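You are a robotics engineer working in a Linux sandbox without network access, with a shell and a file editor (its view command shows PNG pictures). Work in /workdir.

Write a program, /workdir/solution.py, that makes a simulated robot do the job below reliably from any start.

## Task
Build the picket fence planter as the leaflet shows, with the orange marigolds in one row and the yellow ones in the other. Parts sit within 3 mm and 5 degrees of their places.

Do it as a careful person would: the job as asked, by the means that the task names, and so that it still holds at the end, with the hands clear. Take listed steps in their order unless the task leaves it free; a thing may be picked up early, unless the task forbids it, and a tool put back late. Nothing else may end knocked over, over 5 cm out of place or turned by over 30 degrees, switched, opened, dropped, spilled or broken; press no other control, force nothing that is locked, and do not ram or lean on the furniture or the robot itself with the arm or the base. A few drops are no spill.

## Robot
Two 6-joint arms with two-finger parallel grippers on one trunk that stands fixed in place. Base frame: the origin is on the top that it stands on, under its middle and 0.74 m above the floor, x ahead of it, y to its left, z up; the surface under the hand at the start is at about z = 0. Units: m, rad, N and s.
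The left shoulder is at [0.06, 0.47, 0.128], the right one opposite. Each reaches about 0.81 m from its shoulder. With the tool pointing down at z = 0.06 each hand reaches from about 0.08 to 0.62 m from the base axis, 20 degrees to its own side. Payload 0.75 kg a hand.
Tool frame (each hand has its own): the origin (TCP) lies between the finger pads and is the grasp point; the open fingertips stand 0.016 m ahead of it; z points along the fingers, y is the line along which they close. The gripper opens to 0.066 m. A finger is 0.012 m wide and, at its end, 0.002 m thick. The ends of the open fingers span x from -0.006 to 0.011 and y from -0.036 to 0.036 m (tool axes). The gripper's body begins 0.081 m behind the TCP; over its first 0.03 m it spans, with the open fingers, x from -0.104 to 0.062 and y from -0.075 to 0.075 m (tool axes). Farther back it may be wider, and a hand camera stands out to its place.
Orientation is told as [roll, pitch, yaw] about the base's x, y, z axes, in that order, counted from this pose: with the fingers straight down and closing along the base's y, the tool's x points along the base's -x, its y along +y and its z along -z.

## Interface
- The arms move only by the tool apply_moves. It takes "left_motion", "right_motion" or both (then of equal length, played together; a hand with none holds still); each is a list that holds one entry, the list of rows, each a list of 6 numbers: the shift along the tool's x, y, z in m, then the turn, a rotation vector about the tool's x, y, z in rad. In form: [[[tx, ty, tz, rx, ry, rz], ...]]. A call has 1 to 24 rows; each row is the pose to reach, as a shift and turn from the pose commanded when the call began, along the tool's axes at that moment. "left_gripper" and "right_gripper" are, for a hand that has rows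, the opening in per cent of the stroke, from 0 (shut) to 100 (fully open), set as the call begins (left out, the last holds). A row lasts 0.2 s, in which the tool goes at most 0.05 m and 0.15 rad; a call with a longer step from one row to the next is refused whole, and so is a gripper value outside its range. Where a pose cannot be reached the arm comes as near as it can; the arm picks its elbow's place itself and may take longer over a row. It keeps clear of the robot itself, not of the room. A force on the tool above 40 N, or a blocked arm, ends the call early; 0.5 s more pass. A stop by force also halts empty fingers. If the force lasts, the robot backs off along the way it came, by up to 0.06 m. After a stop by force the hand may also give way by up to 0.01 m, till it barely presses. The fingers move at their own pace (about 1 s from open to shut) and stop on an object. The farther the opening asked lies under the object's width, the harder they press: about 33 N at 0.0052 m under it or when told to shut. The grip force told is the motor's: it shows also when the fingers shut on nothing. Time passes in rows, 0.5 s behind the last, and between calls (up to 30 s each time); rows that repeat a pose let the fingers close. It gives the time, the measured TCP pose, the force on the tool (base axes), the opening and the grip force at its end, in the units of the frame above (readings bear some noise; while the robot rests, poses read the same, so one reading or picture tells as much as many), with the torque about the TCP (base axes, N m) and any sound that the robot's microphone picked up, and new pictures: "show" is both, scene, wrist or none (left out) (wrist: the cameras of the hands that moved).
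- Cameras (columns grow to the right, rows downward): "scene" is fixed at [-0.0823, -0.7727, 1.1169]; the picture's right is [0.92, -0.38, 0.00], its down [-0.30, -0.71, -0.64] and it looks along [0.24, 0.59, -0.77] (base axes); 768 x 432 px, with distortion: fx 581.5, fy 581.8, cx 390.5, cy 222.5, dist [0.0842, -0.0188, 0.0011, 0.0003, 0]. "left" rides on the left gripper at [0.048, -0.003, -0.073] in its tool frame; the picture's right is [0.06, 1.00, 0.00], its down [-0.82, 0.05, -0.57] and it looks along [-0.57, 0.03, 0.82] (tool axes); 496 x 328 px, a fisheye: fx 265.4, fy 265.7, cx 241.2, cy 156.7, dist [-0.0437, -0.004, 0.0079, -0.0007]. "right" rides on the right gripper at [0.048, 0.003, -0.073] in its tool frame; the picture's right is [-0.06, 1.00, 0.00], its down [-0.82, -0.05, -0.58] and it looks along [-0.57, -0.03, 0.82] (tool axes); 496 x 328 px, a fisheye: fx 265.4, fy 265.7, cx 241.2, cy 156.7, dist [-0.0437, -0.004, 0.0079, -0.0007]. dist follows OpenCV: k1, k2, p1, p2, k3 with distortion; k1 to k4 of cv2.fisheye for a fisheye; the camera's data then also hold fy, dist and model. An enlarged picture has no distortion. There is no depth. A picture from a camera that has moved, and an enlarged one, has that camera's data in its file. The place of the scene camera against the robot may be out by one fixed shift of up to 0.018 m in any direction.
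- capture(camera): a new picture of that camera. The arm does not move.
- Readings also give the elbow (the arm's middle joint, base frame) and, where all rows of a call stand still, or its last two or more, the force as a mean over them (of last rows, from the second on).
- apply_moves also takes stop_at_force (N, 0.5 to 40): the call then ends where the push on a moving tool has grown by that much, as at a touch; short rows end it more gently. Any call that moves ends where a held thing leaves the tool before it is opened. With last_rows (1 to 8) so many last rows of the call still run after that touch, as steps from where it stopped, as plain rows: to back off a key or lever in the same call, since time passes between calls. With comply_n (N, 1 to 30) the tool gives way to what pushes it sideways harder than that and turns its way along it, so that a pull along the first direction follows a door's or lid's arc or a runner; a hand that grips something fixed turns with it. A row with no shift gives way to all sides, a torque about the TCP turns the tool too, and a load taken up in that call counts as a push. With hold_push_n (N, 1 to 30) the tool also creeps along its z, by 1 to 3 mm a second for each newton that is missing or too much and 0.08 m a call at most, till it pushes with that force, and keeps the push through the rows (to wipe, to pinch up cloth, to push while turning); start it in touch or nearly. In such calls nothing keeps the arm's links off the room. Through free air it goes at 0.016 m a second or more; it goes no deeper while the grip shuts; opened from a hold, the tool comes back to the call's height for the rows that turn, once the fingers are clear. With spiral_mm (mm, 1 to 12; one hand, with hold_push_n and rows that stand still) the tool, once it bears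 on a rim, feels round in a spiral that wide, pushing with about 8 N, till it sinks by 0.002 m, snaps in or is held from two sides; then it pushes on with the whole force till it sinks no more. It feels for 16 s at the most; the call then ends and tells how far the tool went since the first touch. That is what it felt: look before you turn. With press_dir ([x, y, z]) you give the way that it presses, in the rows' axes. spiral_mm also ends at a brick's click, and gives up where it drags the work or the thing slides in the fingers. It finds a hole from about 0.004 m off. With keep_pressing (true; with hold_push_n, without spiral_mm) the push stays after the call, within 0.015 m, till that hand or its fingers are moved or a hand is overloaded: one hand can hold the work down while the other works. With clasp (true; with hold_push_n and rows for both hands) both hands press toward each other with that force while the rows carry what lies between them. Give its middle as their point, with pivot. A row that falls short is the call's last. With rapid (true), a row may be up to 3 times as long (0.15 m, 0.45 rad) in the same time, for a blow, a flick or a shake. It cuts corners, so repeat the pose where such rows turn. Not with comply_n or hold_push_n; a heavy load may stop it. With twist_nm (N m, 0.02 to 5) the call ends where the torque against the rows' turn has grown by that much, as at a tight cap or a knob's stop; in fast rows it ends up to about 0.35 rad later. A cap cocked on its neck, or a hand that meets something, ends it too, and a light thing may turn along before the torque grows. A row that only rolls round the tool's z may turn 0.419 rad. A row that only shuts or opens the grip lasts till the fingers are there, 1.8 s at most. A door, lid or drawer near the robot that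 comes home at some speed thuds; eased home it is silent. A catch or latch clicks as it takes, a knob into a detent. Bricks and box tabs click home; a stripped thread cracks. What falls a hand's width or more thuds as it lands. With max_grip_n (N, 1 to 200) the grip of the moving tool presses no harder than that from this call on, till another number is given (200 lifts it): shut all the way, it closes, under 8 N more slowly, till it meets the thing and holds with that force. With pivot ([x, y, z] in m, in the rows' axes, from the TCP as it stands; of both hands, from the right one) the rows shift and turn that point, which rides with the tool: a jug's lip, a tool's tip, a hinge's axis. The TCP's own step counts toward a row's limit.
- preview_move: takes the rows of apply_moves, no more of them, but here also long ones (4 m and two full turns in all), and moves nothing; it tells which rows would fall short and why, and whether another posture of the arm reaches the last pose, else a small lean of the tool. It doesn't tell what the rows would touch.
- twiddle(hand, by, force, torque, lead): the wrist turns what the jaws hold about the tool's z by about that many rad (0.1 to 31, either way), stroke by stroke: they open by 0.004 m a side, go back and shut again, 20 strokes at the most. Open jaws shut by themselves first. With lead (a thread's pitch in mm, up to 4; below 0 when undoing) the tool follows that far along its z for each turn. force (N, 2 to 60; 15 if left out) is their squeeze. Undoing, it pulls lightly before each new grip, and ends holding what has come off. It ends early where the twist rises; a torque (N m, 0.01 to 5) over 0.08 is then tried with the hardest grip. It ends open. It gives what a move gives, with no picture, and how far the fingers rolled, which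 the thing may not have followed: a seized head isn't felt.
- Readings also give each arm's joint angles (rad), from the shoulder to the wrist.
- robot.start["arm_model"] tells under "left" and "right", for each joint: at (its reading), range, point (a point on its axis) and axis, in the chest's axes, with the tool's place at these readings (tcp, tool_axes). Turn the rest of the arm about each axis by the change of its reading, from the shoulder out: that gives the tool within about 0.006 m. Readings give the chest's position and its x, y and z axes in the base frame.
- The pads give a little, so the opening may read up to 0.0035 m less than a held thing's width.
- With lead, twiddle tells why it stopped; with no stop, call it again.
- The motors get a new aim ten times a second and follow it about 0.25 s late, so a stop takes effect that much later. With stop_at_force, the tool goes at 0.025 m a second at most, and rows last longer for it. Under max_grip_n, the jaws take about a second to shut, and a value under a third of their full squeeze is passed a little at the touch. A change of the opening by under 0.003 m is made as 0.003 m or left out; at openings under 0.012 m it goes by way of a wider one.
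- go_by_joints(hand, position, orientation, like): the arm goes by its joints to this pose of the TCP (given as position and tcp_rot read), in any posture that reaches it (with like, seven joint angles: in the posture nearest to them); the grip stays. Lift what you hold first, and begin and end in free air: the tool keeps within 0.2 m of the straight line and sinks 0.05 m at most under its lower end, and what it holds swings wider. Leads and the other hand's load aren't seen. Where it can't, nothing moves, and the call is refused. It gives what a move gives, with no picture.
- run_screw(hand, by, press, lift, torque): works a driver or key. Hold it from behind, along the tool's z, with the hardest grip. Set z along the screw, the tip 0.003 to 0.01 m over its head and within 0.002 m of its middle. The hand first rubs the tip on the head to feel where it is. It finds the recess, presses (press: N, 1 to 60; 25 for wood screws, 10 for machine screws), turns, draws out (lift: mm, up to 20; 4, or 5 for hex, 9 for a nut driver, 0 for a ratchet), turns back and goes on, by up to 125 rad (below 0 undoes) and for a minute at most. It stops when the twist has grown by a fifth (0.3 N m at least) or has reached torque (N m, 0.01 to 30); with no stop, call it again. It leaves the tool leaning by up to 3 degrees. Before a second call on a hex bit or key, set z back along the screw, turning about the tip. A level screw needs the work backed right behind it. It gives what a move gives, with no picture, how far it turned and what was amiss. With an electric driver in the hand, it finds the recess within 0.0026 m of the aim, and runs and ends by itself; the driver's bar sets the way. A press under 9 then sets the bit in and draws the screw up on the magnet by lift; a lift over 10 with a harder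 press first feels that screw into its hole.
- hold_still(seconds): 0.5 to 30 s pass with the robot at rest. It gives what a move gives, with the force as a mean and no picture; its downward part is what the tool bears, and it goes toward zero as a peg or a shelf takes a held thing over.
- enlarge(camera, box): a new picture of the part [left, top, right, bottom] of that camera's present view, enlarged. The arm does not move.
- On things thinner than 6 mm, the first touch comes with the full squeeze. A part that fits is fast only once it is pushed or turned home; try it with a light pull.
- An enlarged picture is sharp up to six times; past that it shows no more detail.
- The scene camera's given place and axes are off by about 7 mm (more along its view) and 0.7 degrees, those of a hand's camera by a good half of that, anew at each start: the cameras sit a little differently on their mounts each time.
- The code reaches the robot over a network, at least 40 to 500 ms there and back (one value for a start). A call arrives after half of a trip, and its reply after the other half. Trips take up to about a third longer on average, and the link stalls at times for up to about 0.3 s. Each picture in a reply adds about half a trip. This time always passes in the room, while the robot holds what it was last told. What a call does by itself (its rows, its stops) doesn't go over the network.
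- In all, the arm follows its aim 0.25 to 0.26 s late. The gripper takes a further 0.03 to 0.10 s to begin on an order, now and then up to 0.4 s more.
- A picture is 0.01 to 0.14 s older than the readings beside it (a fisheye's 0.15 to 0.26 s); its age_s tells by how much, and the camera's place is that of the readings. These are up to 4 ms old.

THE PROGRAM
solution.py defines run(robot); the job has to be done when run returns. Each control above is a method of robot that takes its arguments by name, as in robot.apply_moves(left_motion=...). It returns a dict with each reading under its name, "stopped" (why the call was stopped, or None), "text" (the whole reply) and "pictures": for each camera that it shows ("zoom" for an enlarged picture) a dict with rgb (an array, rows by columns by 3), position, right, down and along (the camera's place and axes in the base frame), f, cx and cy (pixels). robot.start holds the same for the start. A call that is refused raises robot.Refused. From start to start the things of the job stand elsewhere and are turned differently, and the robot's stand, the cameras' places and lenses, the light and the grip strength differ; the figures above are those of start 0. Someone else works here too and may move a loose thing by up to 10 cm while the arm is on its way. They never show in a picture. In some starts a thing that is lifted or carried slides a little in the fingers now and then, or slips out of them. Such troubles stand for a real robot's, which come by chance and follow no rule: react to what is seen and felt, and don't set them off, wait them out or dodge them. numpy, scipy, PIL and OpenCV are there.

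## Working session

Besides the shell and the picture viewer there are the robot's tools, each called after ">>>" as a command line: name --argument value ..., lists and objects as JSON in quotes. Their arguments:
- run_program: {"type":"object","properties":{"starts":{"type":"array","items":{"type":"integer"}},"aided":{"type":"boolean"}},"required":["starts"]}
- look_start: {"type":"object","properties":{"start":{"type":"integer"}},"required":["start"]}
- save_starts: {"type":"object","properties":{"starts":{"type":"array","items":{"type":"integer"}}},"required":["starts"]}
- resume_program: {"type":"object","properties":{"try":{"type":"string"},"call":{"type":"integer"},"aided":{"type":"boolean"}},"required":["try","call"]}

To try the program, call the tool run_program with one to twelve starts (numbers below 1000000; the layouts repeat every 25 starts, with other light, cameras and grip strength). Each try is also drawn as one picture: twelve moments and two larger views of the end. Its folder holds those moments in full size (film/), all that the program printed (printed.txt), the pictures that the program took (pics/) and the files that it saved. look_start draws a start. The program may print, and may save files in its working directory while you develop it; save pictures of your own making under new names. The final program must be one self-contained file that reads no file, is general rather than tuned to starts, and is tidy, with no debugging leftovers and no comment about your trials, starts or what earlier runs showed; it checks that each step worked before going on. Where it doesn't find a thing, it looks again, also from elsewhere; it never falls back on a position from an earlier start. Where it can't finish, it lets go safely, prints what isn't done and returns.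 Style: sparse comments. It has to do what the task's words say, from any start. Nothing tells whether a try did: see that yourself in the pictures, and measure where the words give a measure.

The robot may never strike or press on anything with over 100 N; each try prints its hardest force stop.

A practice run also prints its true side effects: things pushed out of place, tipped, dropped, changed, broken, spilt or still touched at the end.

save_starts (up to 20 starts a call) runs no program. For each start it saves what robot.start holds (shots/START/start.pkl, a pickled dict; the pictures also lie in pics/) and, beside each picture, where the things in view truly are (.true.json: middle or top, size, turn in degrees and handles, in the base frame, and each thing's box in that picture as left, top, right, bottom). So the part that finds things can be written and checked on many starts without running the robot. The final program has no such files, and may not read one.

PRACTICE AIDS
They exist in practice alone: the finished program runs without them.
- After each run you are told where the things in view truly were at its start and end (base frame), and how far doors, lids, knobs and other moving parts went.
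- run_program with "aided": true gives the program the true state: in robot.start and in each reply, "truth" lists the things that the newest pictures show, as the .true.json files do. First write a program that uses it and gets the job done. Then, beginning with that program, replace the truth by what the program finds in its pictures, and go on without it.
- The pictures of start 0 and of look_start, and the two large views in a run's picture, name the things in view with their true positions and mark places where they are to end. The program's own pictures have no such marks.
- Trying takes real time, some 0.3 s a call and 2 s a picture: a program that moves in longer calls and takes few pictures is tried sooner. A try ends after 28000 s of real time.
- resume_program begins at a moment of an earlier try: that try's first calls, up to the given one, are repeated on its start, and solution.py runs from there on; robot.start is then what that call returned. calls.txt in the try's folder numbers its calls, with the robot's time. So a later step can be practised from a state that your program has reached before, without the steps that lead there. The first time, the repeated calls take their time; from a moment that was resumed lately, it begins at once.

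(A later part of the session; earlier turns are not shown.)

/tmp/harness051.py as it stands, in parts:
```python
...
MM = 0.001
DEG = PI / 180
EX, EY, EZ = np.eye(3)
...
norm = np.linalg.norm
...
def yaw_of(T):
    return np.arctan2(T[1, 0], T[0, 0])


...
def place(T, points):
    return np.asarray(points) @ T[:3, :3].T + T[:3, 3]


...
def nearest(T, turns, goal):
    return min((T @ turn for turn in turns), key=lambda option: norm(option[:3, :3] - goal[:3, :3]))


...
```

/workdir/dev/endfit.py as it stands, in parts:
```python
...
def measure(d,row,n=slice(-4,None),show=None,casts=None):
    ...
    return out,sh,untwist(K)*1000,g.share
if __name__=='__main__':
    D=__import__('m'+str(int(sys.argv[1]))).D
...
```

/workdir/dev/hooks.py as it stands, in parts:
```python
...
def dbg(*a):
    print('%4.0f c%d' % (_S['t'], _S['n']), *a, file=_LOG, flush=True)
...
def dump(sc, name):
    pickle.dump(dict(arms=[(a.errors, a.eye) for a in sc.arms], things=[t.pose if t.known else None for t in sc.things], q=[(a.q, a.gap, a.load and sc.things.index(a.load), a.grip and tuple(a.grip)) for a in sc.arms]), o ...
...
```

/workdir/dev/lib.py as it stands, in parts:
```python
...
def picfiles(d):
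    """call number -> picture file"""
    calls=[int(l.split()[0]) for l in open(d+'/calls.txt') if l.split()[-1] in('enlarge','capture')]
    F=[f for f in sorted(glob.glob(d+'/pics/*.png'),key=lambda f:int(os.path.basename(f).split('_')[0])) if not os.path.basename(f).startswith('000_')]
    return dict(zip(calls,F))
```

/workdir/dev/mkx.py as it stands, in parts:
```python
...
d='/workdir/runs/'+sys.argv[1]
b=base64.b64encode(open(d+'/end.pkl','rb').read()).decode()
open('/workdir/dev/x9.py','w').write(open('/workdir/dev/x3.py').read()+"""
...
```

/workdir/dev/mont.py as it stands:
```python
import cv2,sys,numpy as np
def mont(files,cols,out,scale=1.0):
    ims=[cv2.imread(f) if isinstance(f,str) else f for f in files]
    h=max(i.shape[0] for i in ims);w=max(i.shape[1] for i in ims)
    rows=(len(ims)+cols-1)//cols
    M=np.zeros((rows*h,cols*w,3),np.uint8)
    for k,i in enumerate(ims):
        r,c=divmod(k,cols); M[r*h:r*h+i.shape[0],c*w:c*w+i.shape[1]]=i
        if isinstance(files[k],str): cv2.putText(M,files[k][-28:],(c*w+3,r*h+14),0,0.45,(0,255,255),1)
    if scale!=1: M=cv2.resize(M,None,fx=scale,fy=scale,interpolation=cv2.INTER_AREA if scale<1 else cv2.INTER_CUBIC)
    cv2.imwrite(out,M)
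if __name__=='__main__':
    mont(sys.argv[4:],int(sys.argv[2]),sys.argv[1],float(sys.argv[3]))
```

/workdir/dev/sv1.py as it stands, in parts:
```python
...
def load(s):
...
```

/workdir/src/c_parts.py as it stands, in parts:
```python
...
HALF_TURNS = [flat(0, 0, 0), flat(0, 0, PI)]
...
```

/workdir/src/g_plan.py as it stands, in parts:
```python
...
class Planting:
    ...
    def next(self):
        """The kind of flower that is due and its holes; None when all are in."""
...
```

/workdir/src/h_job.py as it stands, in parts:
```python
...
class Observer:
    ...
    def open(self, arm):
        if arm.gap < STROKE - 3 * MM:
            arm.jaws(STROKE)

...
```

```bash
cd /workdir; cat > dev/nl.py <<'E'
import sys,re
run=sys.argv[1]
for n in sys.argv[2:]:
    L=[l.rstrip() for l in open('/workdir/runs/%s_start%s/dbg.txt'%(run,n)) if ' LEAN ' in l or ' NUDGE ' in l]
    P=lambda l:{m[0]:m[1:] for m in re.findall(r'([OY]\d)\((\S+?),(\S+?)\|(\S+?),(\S+?)\)(\S+)',l)}
    print('==',n);prev=None
    for k,l in enumerate(L):
        if ' NUDGE ' in l:
            f=l.split()[3];a=P(next(x for x in L[k::-1] if ' LEAN ' in x))[f];b=P(next((x for x in L[k:] if ' LEAN ' in x),'')).get(f,'?????')
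            print('  %s %s b(%s,%s) (%s,%s)%s -> (%s,%s)%s'%(l.split()[1],f,*a[2:4],*a[:2],a[4],*b[:2],b[4]),re.sub(r'\s+',' ',re.sub(r'\[[^\]]*\]','',l[l.index('('):],1)).replace(', ',',').replace('travel','t'))
    for l in [x for x in L if ' LEAN ' in x][-2:]: print('  end',' '.join('%s %s'%(k,v[4]) for k,v in P(l).items()))
E
python dev/nl.py 054 $(seq 225 236)
```

```text
== 225
  c766 O0 b(-0.7,0.3) (5.7,4.9)3.68 -> (5.8,-1.2)2.79 (1,0,0,0,5) t 4.6 [ 0.1 -0.2 -0.3 -0.2 4.1 4.6 5.8]
  c806 O1 b(-0.6,0.2) (-2.7,4.3)3.56 -> (-2.9,-3.0)2.75 (1,0,0,0,5) t 6.6 [-0.1 -0.1 -0.1 5.4 5.4 5.4 6.6 7.1]
  c848 O2 b(-0.7,0.2) (-5.6,5.3)4.32 -> (1.7,5.7)2.88 (0,0.2,-36,-0.4,5) t 4.9 [-0.1 0.2 0. 0. 0.1 6.7]
  c883 O2 b(-0.6,0.2) (1.7,5.7)2.88 -> (2.1,-1.1)1.66 (1,0,12,0,5) t 6.6 [0.1 0.4 6.5 6.8]
  c928 Y4 b(-0.6,0.2) (-3.8,4.1)3.22 -> (-3.9,-0.9)2.74 (1,0.55,-48,0.4,1) t 2.4 [0.7 0.7 0.7 0.7 0.6 0.7 0.8 4.9]
  c966 O2 b(-0.8,0.1) (-4.4,-1.3)3.51 -> (1.9,5.6)2.90 (0,-0.2,-24,-0.4,1) t 6.4 [-0. 0.1 0.2 8.1]
  c1000 O2 b(-0.9,0.1) (1.9,5.6)2.90 -> (2.5,-1.8)1.94 (1,0,12,0,5) t 6.6 [-0. -0.2 0.3 1.9 7. ]
  c1040 O1 b(-1.0,0.2) (-5.9,-1.4)3.69 -> (1.0,-5.2)2.77 (0,0.55,12,0,1) t 5.5 [ 0.1 -0. 0.4 1. 2.6 7.7]
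  c1079 Y4 b(-1.0,0.2) (-3.8,-1.3)2.98 -> (1.4,-1.5)1.50 (0,0.55,24,0.2,5) t 3.7 [0.2 0.2 0.2 1.2 1.2 4.9]
  c1115 O2 b(-0.6,-0.3) (4.7,-2.4)2.99 -> (5.4,5.1)3.68 (1,0,-12,0,5) t 1.6 [0.1 0.1 0.1 0. 0.1 7.8]
  c1149 O2 b(-0.6,-0.2) (5.4,5.1)3.68 -> (5.9,0.7)2.73 (1,0,12,0,5) t 4.2 [-0.1 -0.1 -0.1 4.5]
  end O0 2.66 O1 2.77 O2 2.73 Y3 2.26 Y4 1.54 Y5 2.62
  end O0 2.67 O1 2.82 O2 2.74 Y3 2.20 Y4 1.45 Y5 2.62
== 226
  c847 O0 b(-0.8,-0.8) (4.3,-5.6)3.82 -> (5.7,0.9)2.75 (1,0,0,0,5) t 5.1 [-0. -0.1 -0.1 0.4 2.2 6.6]
  c881 O2 b(-0.9,-0.3) (5.5,-6.0)3.68 -> (5.1,0.5)2.70 (1,0,24,0,5) t 4.6 [ 0. 0.2 -0.1 0.2 1.5 6.1]
  c924 Y3 b(-0.9,-0.3) (-3.7,3.9)3.15 -> (-3.5,3.7)3.11 (1,0,12,0.4,5) t 2.5 [0.2 0.2 0.2 0.2 0.1 0.3 0.2 1.1]
  c960 Y3 b(-0.9,-0.4) (-3.5,3.7)3.11 -> (-3.7,-3.9)3.57 (1,0,12,0.4,5) t 2.4 [-0.1 -0.1 -0. -0.2 -0.1 7.6]
  c993 Y3 b(-0.9,-0.4) (-3.7,-3.9)3.57 -> (-3.6,1.0)2.84 (1,0,-12,-0.4,5) t 3.2 [ 0.1 0. -0.1 5. ]
  c1030 Y5 b(-0.9,-0.9) (-3.8,3.6)2.96 -> (1.2,3.7)2.10 (0,0,12,0.4,5) t 3.8 [0.2 0.3 0.3 0.3 0.2 5.2]
  c1072 O1 b(-0.8,-0.6) (-5.3,6.1)3.96 -> (0.7,6.1)2.73 (0,0.55,0,0.2,5) t 4.2 [0.1 0. 0. 0.2 0.1 1.8 1.8 4.8]
  end O0 2.81 O1 2.73 O2 2.79 Y3 2.82 Y4 2.81 Y5 2.11
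  end O0 2.78 O1 2.74 O2 2.76 Y3 2.80 Y4 2.82 Y5 2.11
== 227
  c803 O1 b(-0.2,0.4) (-4.8,3.1)3.53 -> (-5.2,-4.0)3.53 (1,0,36,0,5) t 2.4 [0.1 0. 0.1 0.1 2. 7.3]
  c842 O2 b(-0.1,0.2) (-6.0,5.5)3.87 -> (-5.7,-0.0)2.74 (1,0,24,0,5) t 4.5 [-0.1 -0.2 -0.1 -0.1 1.2 5.6]
  c882 O1 b(-0.1,0.4) (-5.1,-4.1)3.63 -> (-5.4,2.4)3.45 (1,0,-36,0,5) t 3.7 [ 0.4 0. 0.2 -0. -0.3 6.6]
  c926 O1 b(-0.2,0.6) (-5.4,2.4)3.45 -> (-5.3,-1.2)2.79 (1,0,36,0,5) t 1.8 [-0. -0. 0.2 0.3 0. -0.1 0. 3.8]
  c964 O0 b(-0.1,0.8) (5.2,6.4)4.19 -> (5.2,-1.0)2.76 (1,0,0,0.2,5) t 5.1 [-0. -0. 0.1 0.1 0.2 2.5 7.1]
  c1003 Y5 b(0.1,0.4) (4.0,4.0)2.93 -> (0.6,4.2)2.41 (0,-0.2,-24,-0.4,1) t 2.8 [ 0.1 0.1 0. -0. -0.2 3. ]
  end O0 2.76 O1 2.84 O2 2.80 Y3 2.62 Y4 2.76 Y5 2.41
  end O0 2.81 O1 2.90 O2 2.72 Y3 2.79 Y4 3.01 Y5 2.70
== 228
  c849 O0 b(-0.1,-0.6) (5.5,6.1)3.68 -> (5.3,6.0)3.68 (1,0,0,0,5) t 3.7 [-0.3 -0.3 -0.2 0.4 3.8]
  c886 O0 b(-0.1,-0.6) (5.3,6.0)3.68 -> (5.5,-0.4)2.82 (1,0,0,0,5) t 3.7 [-0.1 -0. -0.1 0.1 2. 6.4]
  c924 O1 b(-0.1,-0.2) (5.6,-5.9)3.74 -> (5.4,0.5)2.71 (1,0,12,0,5) t 4.5 [-0.3 -0.2 -0.3 1.5 1.8 5.7]
  c958 O2 b(-0.1,0.2) (6.0,-5.5)3.68 -> (5.7,-0.5)2.71 (1,0,-24,0,5) t 4.1 [-0.4 -0.3 -0.2 1.8 4.7]
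  end O0 2.87 O1 2.73 O2 2.71 Y3 2.69 Y4 2.20 Y5 2.37
  end O0 2.97 O1 2.72 O2 2.71 Y3 2.61 Y4 2.27 Y5 2.28
== 229
  c793 O0 b(0.6,0.7) (-5.4,5.9)3.87 -> (-5.5,-0.3)2.69 (1,0,0,0,5) t 5.0 [-0.1 -0. -0.2 -0. -0.1 5.9]
  c831 O1 b(0.7,0.8) (-6.1,5.3)3.88 -> (-6.3,-1.3)2.80 (1,0,0,0,5) t 5.1 [ 0.1 0. 0.1 0.1 -0.1 4.7 4.9 6.6]
  c869 O2 b(0.8,0.6) (-5.5,-6.0)3.68 -> (-5.7,0.8)2.74 (1,0,0,0,5) t 3.7 [-0. 0. -0. 0.9 6.6]
  c909 Y5 b(0.8,0.9) (-4.3,3.8)2.97 -> (0.1,3.8)3.07 (0,0,12,0.4,1) t 2.0 [ 0.4 0.3 -0.9 0.2 0.4 0.3 0.5 4.4]
  c947 Y4 b(0.9,0.6) (3.7,-3.8)2.98 -> (-2.1,-4.1)2.25 (0,0.55,-12,0.4,1) t 3.0 [0.2 0.1 0.1 0.1 0.2 4.8]
  end O0 2.70 O1 2.82 O2 2.70 Y3 2.62 Y4 2.25 Y5 2.66
  end O0 2.70 O1 2.85 O2 2.71 Y3 2.62 Y4 2.27 Y5 2.68
== 230
  c758 O0 b(0.1,0.9) (5.6,5.7)4.37 -> (5.5,-0.9)2.75 (1,0,0,0,5) t 5.2 [0. 0.1 0.2 0.1 0.1 1.6 6.4]
  c794 O1 b(0.1,0.3) (5.7,2.6)3.27 -> (5.8,-3.4)3.21 (1,0,0,0,5) t 1.8 [-0. -0.1 -0.1 -0.4 -0.1 0. 5.7]
  c829 O1 b(0.0,0.2) (5.8,-3.4)3.21 -> (5.4,2.9)3.35 (1,0,0,0,5) t 2.3 [-0. 0. -0. 0. -0. 5.9]
  c863 O1 b(0.1,0.3) (5.4,2.9)3.35 -> (5.8,-3.7)3.40 (1,0,0,0,5) t 2.1 [-0.1 0.2 0.1 0.1 0.5 6.5]
  c895 O1 b(-0.0,0.2) (5.8,-3.7)3.40 -> (5.8,2.6)3.15 (1,0,0,0,5) t 3.0 [-0.2 -0.2 -0.2 -0.2 5.9]
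  c930 O1 b(0.0,0.2) (5.8,2.6)3.15 -> (5.7,-3.3)3.15 (1,0,0,0,5) t 1.7 [-0.1 -0.2 -0.1 -0.1 -0.1 5.8]
  c964 O1 b(0.0,0.2) (5.7,-3.3)3.15 -> (5.4,-0.6)2.73 (1,0,0,0,5) t 1.9 [-0.1 -0. 0.1 0.1 -0.3 2.5]
  c1001 Y3 b(0.5,-0.6) (3.6,-4.6)3.39 -> (3.9,-0.6)2.67 (1,0,-36,0,5) t 3.4 [ 0.6 0.4 -0. -0. 3.7]
  c1034 Y5 b(0.5,0.5) (2.2,4.5)2.97 -> (-0.1,4.2)2.48 (0,0,-12,-0.4,-2) t 1.6 [0. 0. 0.5 2.2]
  end O0 2.74 O1 2.70 O2 2.76 Y3 2.61 Y4 2.21 Y5 2.48
  end O0 2.73 O1 2.80 O2 2.78 Y3 2.58 Y4 2.20 Y5 2.18
== 231
  c799 O4 b(-0.5,0.3) (-2.5,-5.8)3.08 -> (-2.8,1.1)2.44 (1,0,-12,0,5) t 6.6 [-0.2 -0.2 0.9 6.7]
  c842 O5 b(-0.5,-0.5) (-3.2,-5.1)3.81 -> (-3.5,3.7)2.94 (1,0,-24,0,5) t 6.6 [-0.1 0. 6.5 6.5 6.6 6.5 7.6]
  c880 Y2 b(0.0,0.5) (-4.4,4.2)3.02 -> (0.9,4.4)2.61 (0,0.2,-36,-0.4,5) t 2.7 [0.1 0.1 0. 0.1 0.2 5.1]
  c915 O5 b(-0.3,-0.5) (-3.7,3.6)2.97 -> (3.9,5.0)3.46 (0,0,72,0.4,5) t 5.3 [ 0. 0.1 -0.1 7.2]
  c949 O5 b(-0.5,-0.6) (3.9,5.0)3.46 -> (3.9,-1.5)2.57 (1,0,24,0,5) t 3.7 [ 0. -0. 0. 0.3 6.1]
  end O3 4.80 O4 2.55 O5 2.59 Y0 3.22 Y1 2.75 Y2 2.63
  end O3 4.74 O4 2.55 O5 2.78 Y0 3.22 Y1 2.67 Y2 2.69
== 232
  c864 O1 b(-0.8,-0.2) (5.8,5.3)3.68 -> (5.9,-0.0)2.66 (1,0,-24,0,5) t 4.1 [-0.4 -0.3 -0.3 -0.4 -0.2 1. 4.7]
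  c906 Y3 b(-0.8,0.2) (-4.2,3.5)3.35 -> (-4.0,-0.5)2.74 (1,0,48,0.2,5) t 3.0 [ 0. -0.2 0.1 -0.2 -0.3 3.9]
  c946 O0 b(-0.6,-0.5) (-5.6,5.0)3.86 -> (0.6,5.3)2.72 (0,0,-24,0.4,5) t 5.0 [ 0. 0.1 0. -0.1 -0. -0.2 5.8]
  c982 O2 b(-0.6,-0.0) (2.0,6.3)2.92 -> (2.3,-0.8)1.67 (1,0,-36,0,5) t 6.6 [ 0.2 -0. 0.4 2.1 2.2 7. ]
  c1030 Y4 b(-0.8,-0.2) (-4.3,3.9)3.13 -> (-4.3,3.2)3.15 (1,0.55,-48,0.4,1) t 2.1 [-0.1 0.1 0.2 -0.1 -0.1 -0. 1. 2. ]
  c1063 O1 b(-0.7,-0.6) (6.0,4.5)3.68 -> (6.2,0.4)2.69 (1,0,-24,0,5) t 3.7 [-0. -0.1 -0. 4.3]
  c1104 Y3 b(-1.0,-0.1) (-4.1,0.5)2.95 -> (2.2,2.7)2.08 (0,-0.2,24,-0.4,1) t 4.4 [ 0. 0. 0. -0.1 -0.1 1.1 4.7]
  c1147 Y4 b(-1.0,-0.4) (-4.1,3.0)3.18 -> (0.6,3.6)2.01 (0,0.55,24,-0.2,-2) t 3.1 [-0.3 -0.3 -0.3 -0.3 0.1 -0.1 4. ]
  c1188 O1 b(-0.7,-0.6) (6.0,5.6)3.68 -> (6.2,-1.3)2.80 (1,0,-24,0,5) t 3.7 [-0.1 -0. -0.1 -0.1 1.1 3.5 6.7]
  end O0 2.79 O1 2.80 O2 1.83 Y3 2.22 Y4 1.99 Y5 2.62
  end O0 2.80 O1 2.84 O2 1.88 Y3 2.20 Y4 1.97 Y5 2.62
== 233
  c768 O2 b(-0.2,-0.2) (5.2,5.6)3.68 -> (5.0,0.2)2.68 (1,0,12,0,5) t 4.1 [ 0. 0.1 -0. -0. 0.1 2. 5.7]
  c808 O1 b(-0.2,-0.3) (-5.5,6.1)3.68 -> (-5.4,-0.9)3.03 (1,0,24,0,5) t 4.0 [0. 0.1 0.1 0.3 1.1 3. 6.8]
  c848 O1 b(-0.3,-0.1) (-5.4,-0.9)3.03 -> (2.0,6.0)2.91 (0,0.55,24,0,1) t 5.5 [-0.1 -0.3 3.6 3.8 6.1]
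  c890 O2 b(0.2,0.0) (4.9,5.9)3.82 -> (5.0,0.1)2.71 (1,0,12,0,5) t 4.4 [ 0. 0.1 0.1 -0.1 0.8 2.2 5.8]
  c932 O1 b(0.1,-0.1) (2.2,5.9)2.94 -> (2.6,-2.0)2.18 (1,0,24,0,5) t 6.6 [-0.5 0.5 0.6 5.4 5.4 7.4]
  c971 O0 b(0.1,-0.3) (5.4,5.4)3.68 -> (5.7,0.9)2.75 (1,0,36,0,5) t 4.1 [-0.3 -0.4 -0.3 -0.3 0.6 4.3]
  end O0 2.75 O1 2.17 O2 2.75 Y3 2.71 Y4 2.62 Y5 2.62
  end O0 2.76 O1 2.15 O2 2.76 Y3 2.69 Y4 2.63 Y5 2.62
== 234
  c785 O3 b(0.7,-0.4) (-5.3,5.1)3.68 -> (-5.3,-1.1)2.77 (1,0,0,0,5) t 3.9 [ 0. -0.2 -0.5 -0. 5.8]
  c829 O4 b(0.8,-0.3) (-5.3,6.1)3.68 -> (-5.4,-0.1)2.66 (1,0,12,0,5) t 4.0 [-0.1 0.1 0.1 0. 0.2 1.7 1.8 6.2]
  c867 Y0 b(0.7,-0.2) (3.4,-4.1)3.25 -> (3.9,0.2)2.51 (1,0,24,0,5) t 3.0 [ 0.2 0.2 -0.1 -0.2 0.2 4.5]
  c906 O5 b(0.7,-0.1) (5.8,5.3)4.13 -> (0.5,5.4)2.84 (0,0.2,36,-0.4,5) t 4.9 [-0. -0.2 -0.1 4.6 4.8 5.1]
  c944 Y2 b(0.6,-0.2) (3.9,4.1)2.96 -> (-2.3,4.4)2.29 (0,0,24,0.4,5) t 3.5 [0.1 0.1 0.2 0.3 0.4 5.7]
  end O3 2.78 O4 2.67 O5 2.71 Y0 2.53 Y1 2.62 Y2 2.29
  end O3 2.90 O4 2.74 O5 2.98 Y0 2.69 Y1 2.62 Y2 2.23
== 235
  c829 Y3 b(0.4,1.0) (4.4,3.6)3.60 -> (4.3,-1.0)2.27 (1,0,36,0,5) t 3.8 [-0.1 -0.1 -0. -0. 1.2 4.7]
  c865 O2 b(0.6,0.7) (5.9,-5.2)3.72 -> (0.6,-5.0)2.71 (0,0,-24,0.4,5) t 4.9 [-0.1 0.2 0.2 0.1 -0.1 5.1]
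  c904 O0 b(0.7,0.1) (6.1,5.6)4.27 -> (0.2,4.9)3.13 (0,-0.2,-36,-0.4,1) t 4.9 [ 0.1 -0. 0. 0.1 2.9 5.9]
  c947 O0 b(0.5,0.3) (0.2,4.9)3.13 -> (-0.4,-1.9)1.45 (1,0,24,0,5) t 6.6 [-0. -0.1 -0.1 5.3 5.3 5.3 7.2]
  c982 O1 b(0.7,0.4) (5.1,-5.5)3.94 -> (-2.2,-5.9)2.94 (0,0.55,0,0.2,5) t 4.1 [0.1 0.2 0.2 0.1 0.3 6.3]
  c1017 O1 b(0.7,0.4) (-2.2,-5.9)2.94 -> (-2.2,1.5)1.80 (1,0,-24,0,5) t 6.6 [ 0.1 0.1 -0.2 1.6 7.2]
  c1062 O0 b(0.6,0.1) (6.1,-2.2)3.49 -> (0.6,-4.1)2.80 (0,0.2,-60,-0.4,5) t 6.4 [0.3 0.1 0.4 0.5 1.7 6. 6.1 6. ]
  end O0 2.80 O1 1.79 O2 2.77 Y3 2.34 Y4 2.70 Y5 2.83
  end O0 2.72 O1 1.84 O2 2.76 Y3 2.20 Y4 2.70 Y5 2.62
== 236
  c782 Y0 b(-0.1,-0.7) (-3.9,-4.3)3.20 -> (-4.0,0.7)2.04 (1,0,36,0,5) t 3.5 [ 0.1 -0.1 -0.1 4.5]
  c818 O5 b(-0.3,-0.4) (-5.8,2.6)3.14 -> (1.6,3.1)2.09 (0,0,0,0.4,5) t 6.6 [-0.1 -0.1 -0.1 6.5 6.5 6.7]
  c859 O4 b(-0.4,-0.3) (1.9,5.3)2.90 -> (1.7,-1.6)1.71 (1,0,12,0,5) t 6.6 [ 0. -0.1 5.5 5.5 5.5 7.2]
  c890 O3 b(-0.3,-0.1) (-5.3,-5.9)3.97 -> (1.1,-6.1)2.85 (0,0.2,36,-0.4,5) t 4.6 [-0.1 -0.4 -0.3 5.9]
  c934 Y1 b(-0.2,-0.5) (-3.1,-4.1)3.11 -> (-3.9,-3.5)3.27 (1,0.55,48,0.4,1) t 2.7 [-0.2 0.1 0.2 0.2 0.2 0. 1.2 1.6]
  c973 O4 b(-0.9,0.1) (-1.1,5.5)3.25 -> (-5.5,-1.9)3.75 (1,0,12,0,5) t 6.6 [ 0.1 -0.1 1. 5.8 5.9 5.7 7.3]
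  c1010 O5 b(-0.9,0.1) (-5.9,-1.7)3.72 -> (2.2,-2.0)1.91 (0,0,0,0.4,5) t 6.6 [ 0. -0.1 -0.1 0.3 7.5]
  c1047 Y0 b(-0.9,0.2) (-3.7,2.4)3.23 -> (-3.9,0.5)2.93 (1,0,-36,0,5) t 1.6 [ 0. 0.1 0.1 -0.8 -0.4 1.9]
  c1083 Y0 b(-0.9,0.1) (-3.9,0.5)2.93 -> (3.6,0.6)2.02 (0,0,0,0.4,5) t 4.5 [0.5 0.7 0.7 0.6 0.7 7.9]
  c1118 O3 b(-0.8,-0.1) (-5.1,-6.0)4.36 -> (1.4,-5.8)2.83 (0,0.2,36,-0.4,5) t 5.0 [-0.2 -0.1 -0.2 6.3]
  c1156 O4 b(-0.9,-0.1) (-5.7,-0.7)3.60 -> (1.5,-4.5)2.83 (0,0.55,0,-0.2,5) t 5.5 [-0. -0. 0.1 1.2 1.1 3.3 7.8]
  c1198 Y1 b(-1.0,-0.0) (-3.9,-3.4)3.44 -> (-3.7,2.8)3.36 (1,0.2,0,0.4,-2) t 4.4 [ 0.1 -0.2 0.3 0. -0. -0. 0. 5.9]
  c1238 Y1 b(-1.0,0.2) (-3.7,2.8)3.36 -> (1.0,3.4)2.07 (0,0.55,-24,0.2,1) t 3.1 [-0. -0.2 -0.1 0.6 0.6 4.1]
  end O3 2.93 O4 2.88 O5 2.07 Y0 2.55 Y1 2.07 Y2 2.78
  end O3 2.94 O4 2.88 O5 2.03 Y0 2.48 Y1 2.10 Y2 2.96/workdir/dev/nl.py:10: DeprecationWarning: 'count' is passed as positional argument
  print('  %s %s b(%s,%s) (%s,%s)%s -> (%s,%s)%s'%(l.split()[1],f,*a[2:4],*a[:2],a[4],*b[:2],b[4]),re.sub(r'\s+',' ',re.sub(r'\[[^\]]*\]','',l[l.index('('):],1)).replace(', ',',').replace('travel','t'))
```

```bash
cd /workdir/dev && cat > m2.py <<'E'
"""16-view measure of a DEV try; end.pkl only seeds the fits."""
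from endfit import *
np.set_printoptions(precision=1,suppress=True)
def seed(d):
    S=pickle.load(open(d+'/end.pkl','rb'));T=S['things'];B=nearest(T[2],HALF_TURNS,T[0])
    F=np.array([place(t,z*EZ) for t,z in zip(T[-6:],[.07]*3+[.055]*3)])
    j=lambda a:' '.join(map(str,np.ravel(a)/MM))
    return (j([B[:2,3]]*6),0,yaw_of(B)/DEG,j(F)),[x[2] for x in S['arms'] for _ in range(8)]
def report(s,r):
    O=sorted(r[0],key=lambda o:(-o['o'],o['h']))
    print(s,'views %d'%sum(x>.45 for x in r[1]),'block',r[2][[0,1,5]],'MAX hole %.2f base %.2f tilt %.1f |'%tuple(max(norm(o[k]) for o in O) for k in('blk','base','slope')),' '.join('%s%d %.2f/%.2f'%('OY'[not o['o']],o['h'],norm(o['blk']),norm(o['base'])) for o in O),flush=True)
if __name__=='__main__':
  for s in sys.argv[2:]:
    d='/workdir/runs/%s_start%s'%(sys.argv[1],s);row,casts=seed(d)
    r=measure(d,row,slice(-16,None),casts=casts);pickle.dump(r,open('/tmp/ar%s.pkl'%s,'wb'));report(s,r)
E
(timeout 560 python m2.py 054 225 226 227 228 229 230 > /tmp/n1.txt 2>&1 & timeout 560 python m2.py 054 231 232 233 234 235 236 > /tmp/n2.txt 2>&1; wait); cat /tmp/n1.txt /tmp/n2.txt
grep TROUBLE ../runs/054_start231/dbg.txt | head -14 | cut -c1-160
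python - <<'E'
from lib import *
import re
d='/workdir/runs/054_start231';P=picfiles(d)
C=[int(l.split()[1][1:]) for l in open(d+'/dbg.txt') if 'TROUBLE' in l and 'head_shift' in l][:6]
mont([cv2.imread(P[max(k for k in P if k<=c)]) for c in C],3,'/tmp/a.png',1)
E
```

```text
Traceback (most recent call last):
  File "/workdir/dev/m2.py", line 14, in <module>
    d='/workdir/runs/%s_start%s'%(sys.argv[1],s);row,casts=seed(d)
                                                           ~~~~^^^
  File "/workdir/dev/m2.py", line 8, in seed
    return (j([B[:2,3]]*6),0,yaw_of(B)/DEG,j(F)),[x[2] for x in S['arms'] for _ in range(8)]
                                                  ~^^^
IndexError: tuple index out of range
Traceback (most recent call last):
  File "/workdir/dev/m2.py", line 14, in <module>
    d='/workdir/runs/%s_start%s'%(sys.argv[1],s);row,casts=seed(d)
                                                           ~~~~^^^
  File "/workdir/dev/m2.py", line 8, in seed
    return (j([B[:2,3]]*6),0,yaw_of(B)/DEG,j(F)),[x[2] for x in S['arms'] for _ in range(8)]
                                                  ~^^^
IndexError: tuple index out of range
1920 c960 TROUBLE the yellow marigold is not where it was ['finish', '_n', 'nudge', '_h', 'head_shift']
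1948 c970 TROUBLE the yellow marigold is not where it was ['finish', '_n', 'nudge', '_h', 'head_shift']
1985 c981 TROUBLE the yellow marigold is not where it was ['finish', '_n', 'nudge', '_h', 'head_shift']
2014 c991 TROUBLE the yellow marigold is not where it was ['finish', '_n', 'nudge', '_h', 'head_shift']
2049 c1002 TROUBLE the yellow marigold is not where it was ['finish', '_n', 'nudge', '_h', 'head_shift']
2084 c1013 TROUBLE the yellow marigold is not where it was ['finish', '_n', 'nudge', '_h', 'head_shift']
2121 c1025 TROUBLE the yellow marigold is not where it was ['finish', '_n', 'nudge', '_h', 'head_shift']
2155 c1043 TROUBLE the yellow marigold is not where it was ['finish', '_n', 'nudge', '_h', 'head_shift']
2196 c1059 TROUBLE the yellow marigold is not where it was ['finish', '_n', 'nudge', '_h', 'head_shift']
2241 c1080 TROUBLE the yellow marigold is not where it was ['finish', '_n', 'nudge', '_h', 'head_shift']
2286 c1097 TROUBLE the yellow marigold is not where it was ['finish', '_n', 'nudge', '_h', 'head_shift']
2326 c1111 TROUBLE the yellow marigold does not sit in its place ['advance', 'finish', '_check', 'check']
2377 c1127 TROUBLE the yellow marigold is not where it was ['finish', '_n', 'nudge', '_h', 'head_shift']
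2415 c1140 TROUBLE the yellow marigold is not where it was ['finish', '_n', 'nudge', '_h', 'head_shift']
```

View /tmp/a.png

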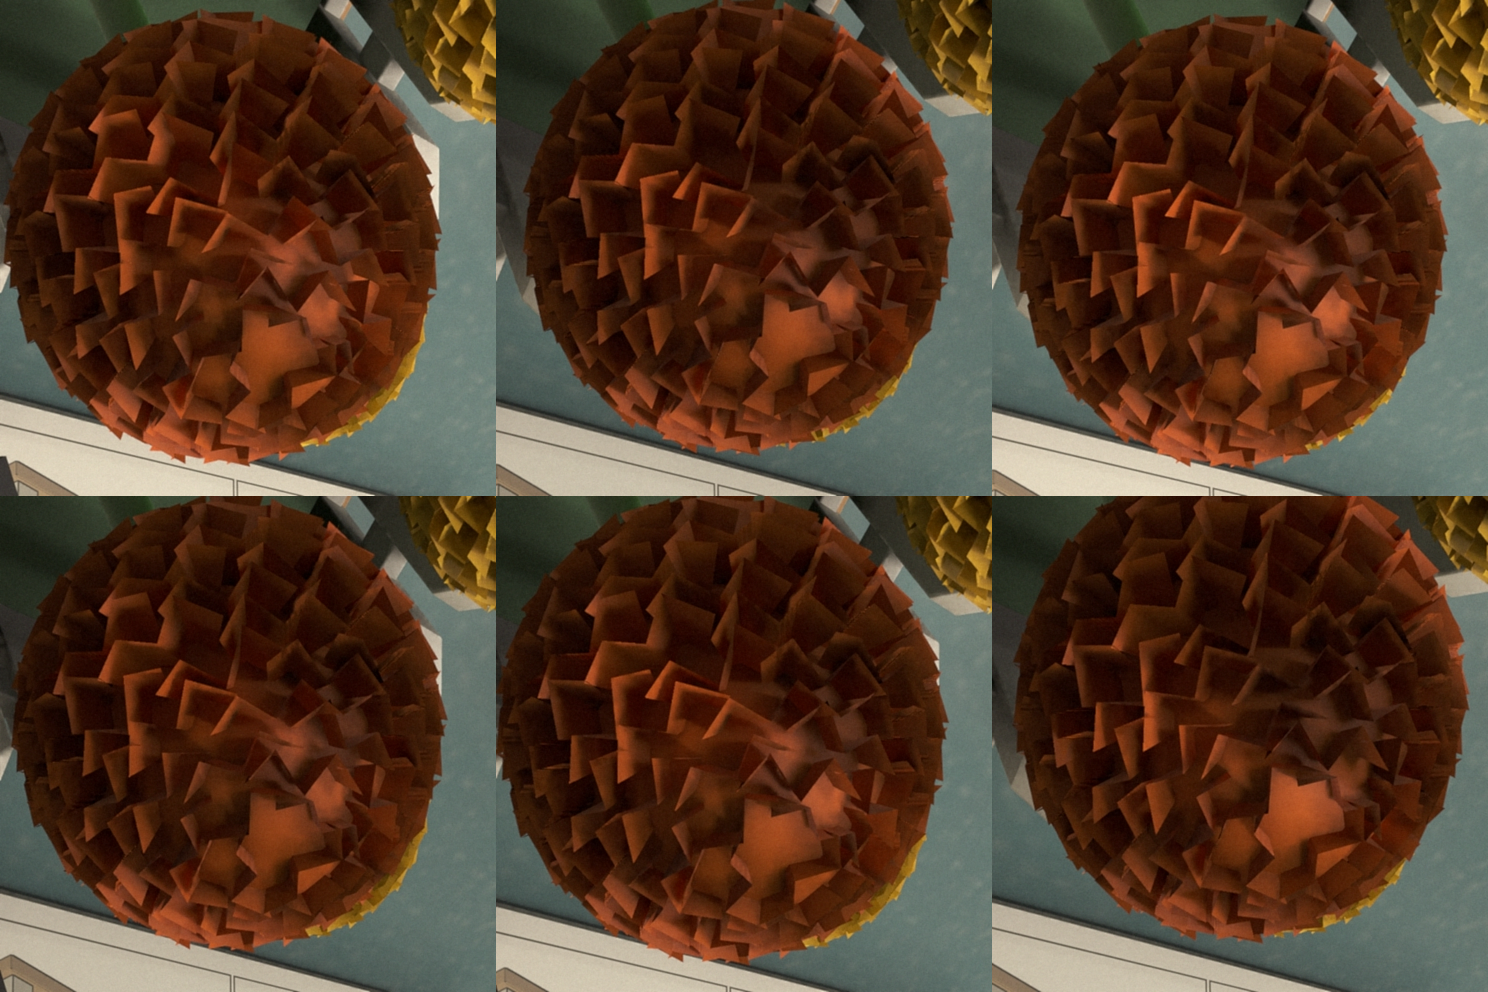

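```bash
cd /workdir/dev && sed -i "s#\[x\[2\] for x in S\['arms'\] for _ in range(8)\]#[c for h in ('left','right') for c in [View(loadpic(d+'/pics/000_%s.png'%h)).table_colour()]*8]#" m2.py
(timeout 560 python m2.py 054 225 226 227 228 229 230 > /tmp/n1.txt 2>&1 & timeout 560 python m2.py 054 231 232 233 234 235 236 > /tmp/n2.txt 2>&1; wait); cat /tmp/n1.txt /tmp/n2.txt; grep LEAN ../runs/054_start231/dbg.txt | sed -n '1p;6p;7p;$p' | cut -c1-230
```

```text
225 views 16 block [-0.6  0.   5.5] MAX hole 2.82 base 2.20 tilt 4.1 | O0 2.82/2.00 O1 2.39/2.20 O2 2.61/1.83 Y3 2.06/1.86 Y4 1.25/0.96 Y5 2.36/1.84
226 views 16 block [-1.  -0.6 -3.1] MAX hole 3.11 base 2.78 tilt 3.2 | O0 2.82/1.82 O1 3.11/2.37 O2 2.83/1.85 Y3 1.76/2.50 Y4 2.43/2.78 Y5 2.05/1.11
227 views 16 block [-0.   0.4  6.8] MAX hole 2.76 base 3.02 tilt 4.2 | O0 2.51/2.18 O1 2.56/2.64 O2 2.76/2.90 Y3 2.59/2.62 Y4 2.73/3.02 Y5 1.87/2.51
228 views 16 block [-0.3 -0.3 -9.6] MAX hole 2.77 base 2.76 tilt 3.7 | O0 2.56/2.76 O1 2.69/2.42 O2 2.77/2.60 Y3 2.65/2.63 Y4 2.01/1.97 Y5 1.92/2.21
229 views 16 block [0.8 0.6 3.8] MAX hole 3.10 base 2.75 tilt 4.6 | O0 2.68/1.84 O1 3.10/2.15 O2 2.73/2.31 Y3 2.44/1.45 Y4 2.24/1.17 Y5 1.77/2.75
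230 views 16 block [ 0.2  0.1 13.2] MAX hole 2.84 base 2.74 tilt 3.2 | O0 2.62/2.57 O1 2.58/2.63 O2 2.84/2.45 Y3 1.69/2.21 Y4 2.36/2.07 Y5 2.15/2.74
231 views 16 block [ -0.3   0.2 -15.8] MAX hole 3.53 base 4.70 tilt 4.1 | O3 3.53/4.70 O4 1.85/2.47 O5 2.44/2.34 Y0 2.75/3.53 Y1 2.71/2.75 Y2 1.80/2.43
232 views 16 block [-0.9 -0.4 -9.1] MAX hole 2.86 base 2.39 tilt 3.9 | O0 2.56/1.78 O1 2.86/2.39 O2 1.49/0.86 Y3 2.03/1.66 Y4 1.97/1.57 Y5 2.62/1.36
233 views 16 block [-0.  -0.1 -2.9] MAX hole 2.78 base 2.84 tilt 4.0 | O0 2.78/2.84 O1 2.15/2.23 O2 2.60/2.64 Y3 2.67/2.72 Y4 2.72/2.67 Y5 2.73/2.65
234 views 16 block [ 0.8 -0.2  1.3] MAX hole 2.69 base 2.46 tilt 4.3 | O3 2.64/2.13 O4 2.55/1.88 O5 2.46/2.38 Y0 1.75/2.46 Y1 2.69/2.45 Y2 2.17/1.64
235 views 16 block [ 0.6  0.6 -6.4] MAX hole 2.47 base 2.47 tilt 3.9 | O0 2.23/2.12 O1 1.53/1.67 O2 2.47/1.76 Y3 2.22/2.47 Y4 1.71/2.38 Y5 2.32/2.39
236 views 16 block [-0.9 -0.1  4. ] MAX hole 3.11 base 3.21 tilt 3.4 | O3 3.11/3.21 O4 2.80/2.71 O5 2.02/1.49 Y0 2.33/1.62 Y1 1.79/1.50 Y2 2.07/2.78
1570 c776 LEAN O3(-5.2,5.5|-0.5,1.0)4.79 O4(-2.5,-5.8|-0.5,0.3)3.08 O5(-3.0,-5.2|-0.5,-0.5)3.78 Y0(-2.5,-4.7|-0.0,-0.9)3.08 Y1(-3.3,-4.2|-0.0,-0.1)2.69 Y2(-4.1,3.8|0.0,0.7)3.11
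1912 c958 LEAN O3(-5.4,5.7|-0.5,1.0)4.69 O4(-2.9,1.4|-0.5,0.2)2.49 O5(3.9,-1.5|-0.5,-0.5)2.57 Y0(-2.9,-4.2|0.0,-0.9)3.25 Y1(-3.5,-3.8|0.1,-0.2)2.71 Y2(0.9,4.2|0.1,0.6)2.61
1939 c968 LEAN O3(-5.4,5.6|-0.5,1.0)4.73 O4(-3.1,1.2|-0.5,0.3)2.55 O5(3.6,-1.8|-0.5,-0.5)2.44 Y0(-3.2,-5.0|0.0,-0.8)3.24 Y1(-4.0,-4.2|0.0,-0.1)2.68 Y2(1.0,3.8|0.0,0.6)2.65
2790 c1300 LEAN O3(-5.3,6.1|-0.5,1.0)4.74 O4(-3.0,1.3|-0.5,0.3)2.55 O5(4.2,-1.5|-0.5,-0.5)2.78 Y0(-2.9,-4.4|0.0,-0.9)3.22 Y1(-3.7,-4.0|0.0,-0.1)2.67 Y2(1.2,3.8|0.0,0.6)2.69
```

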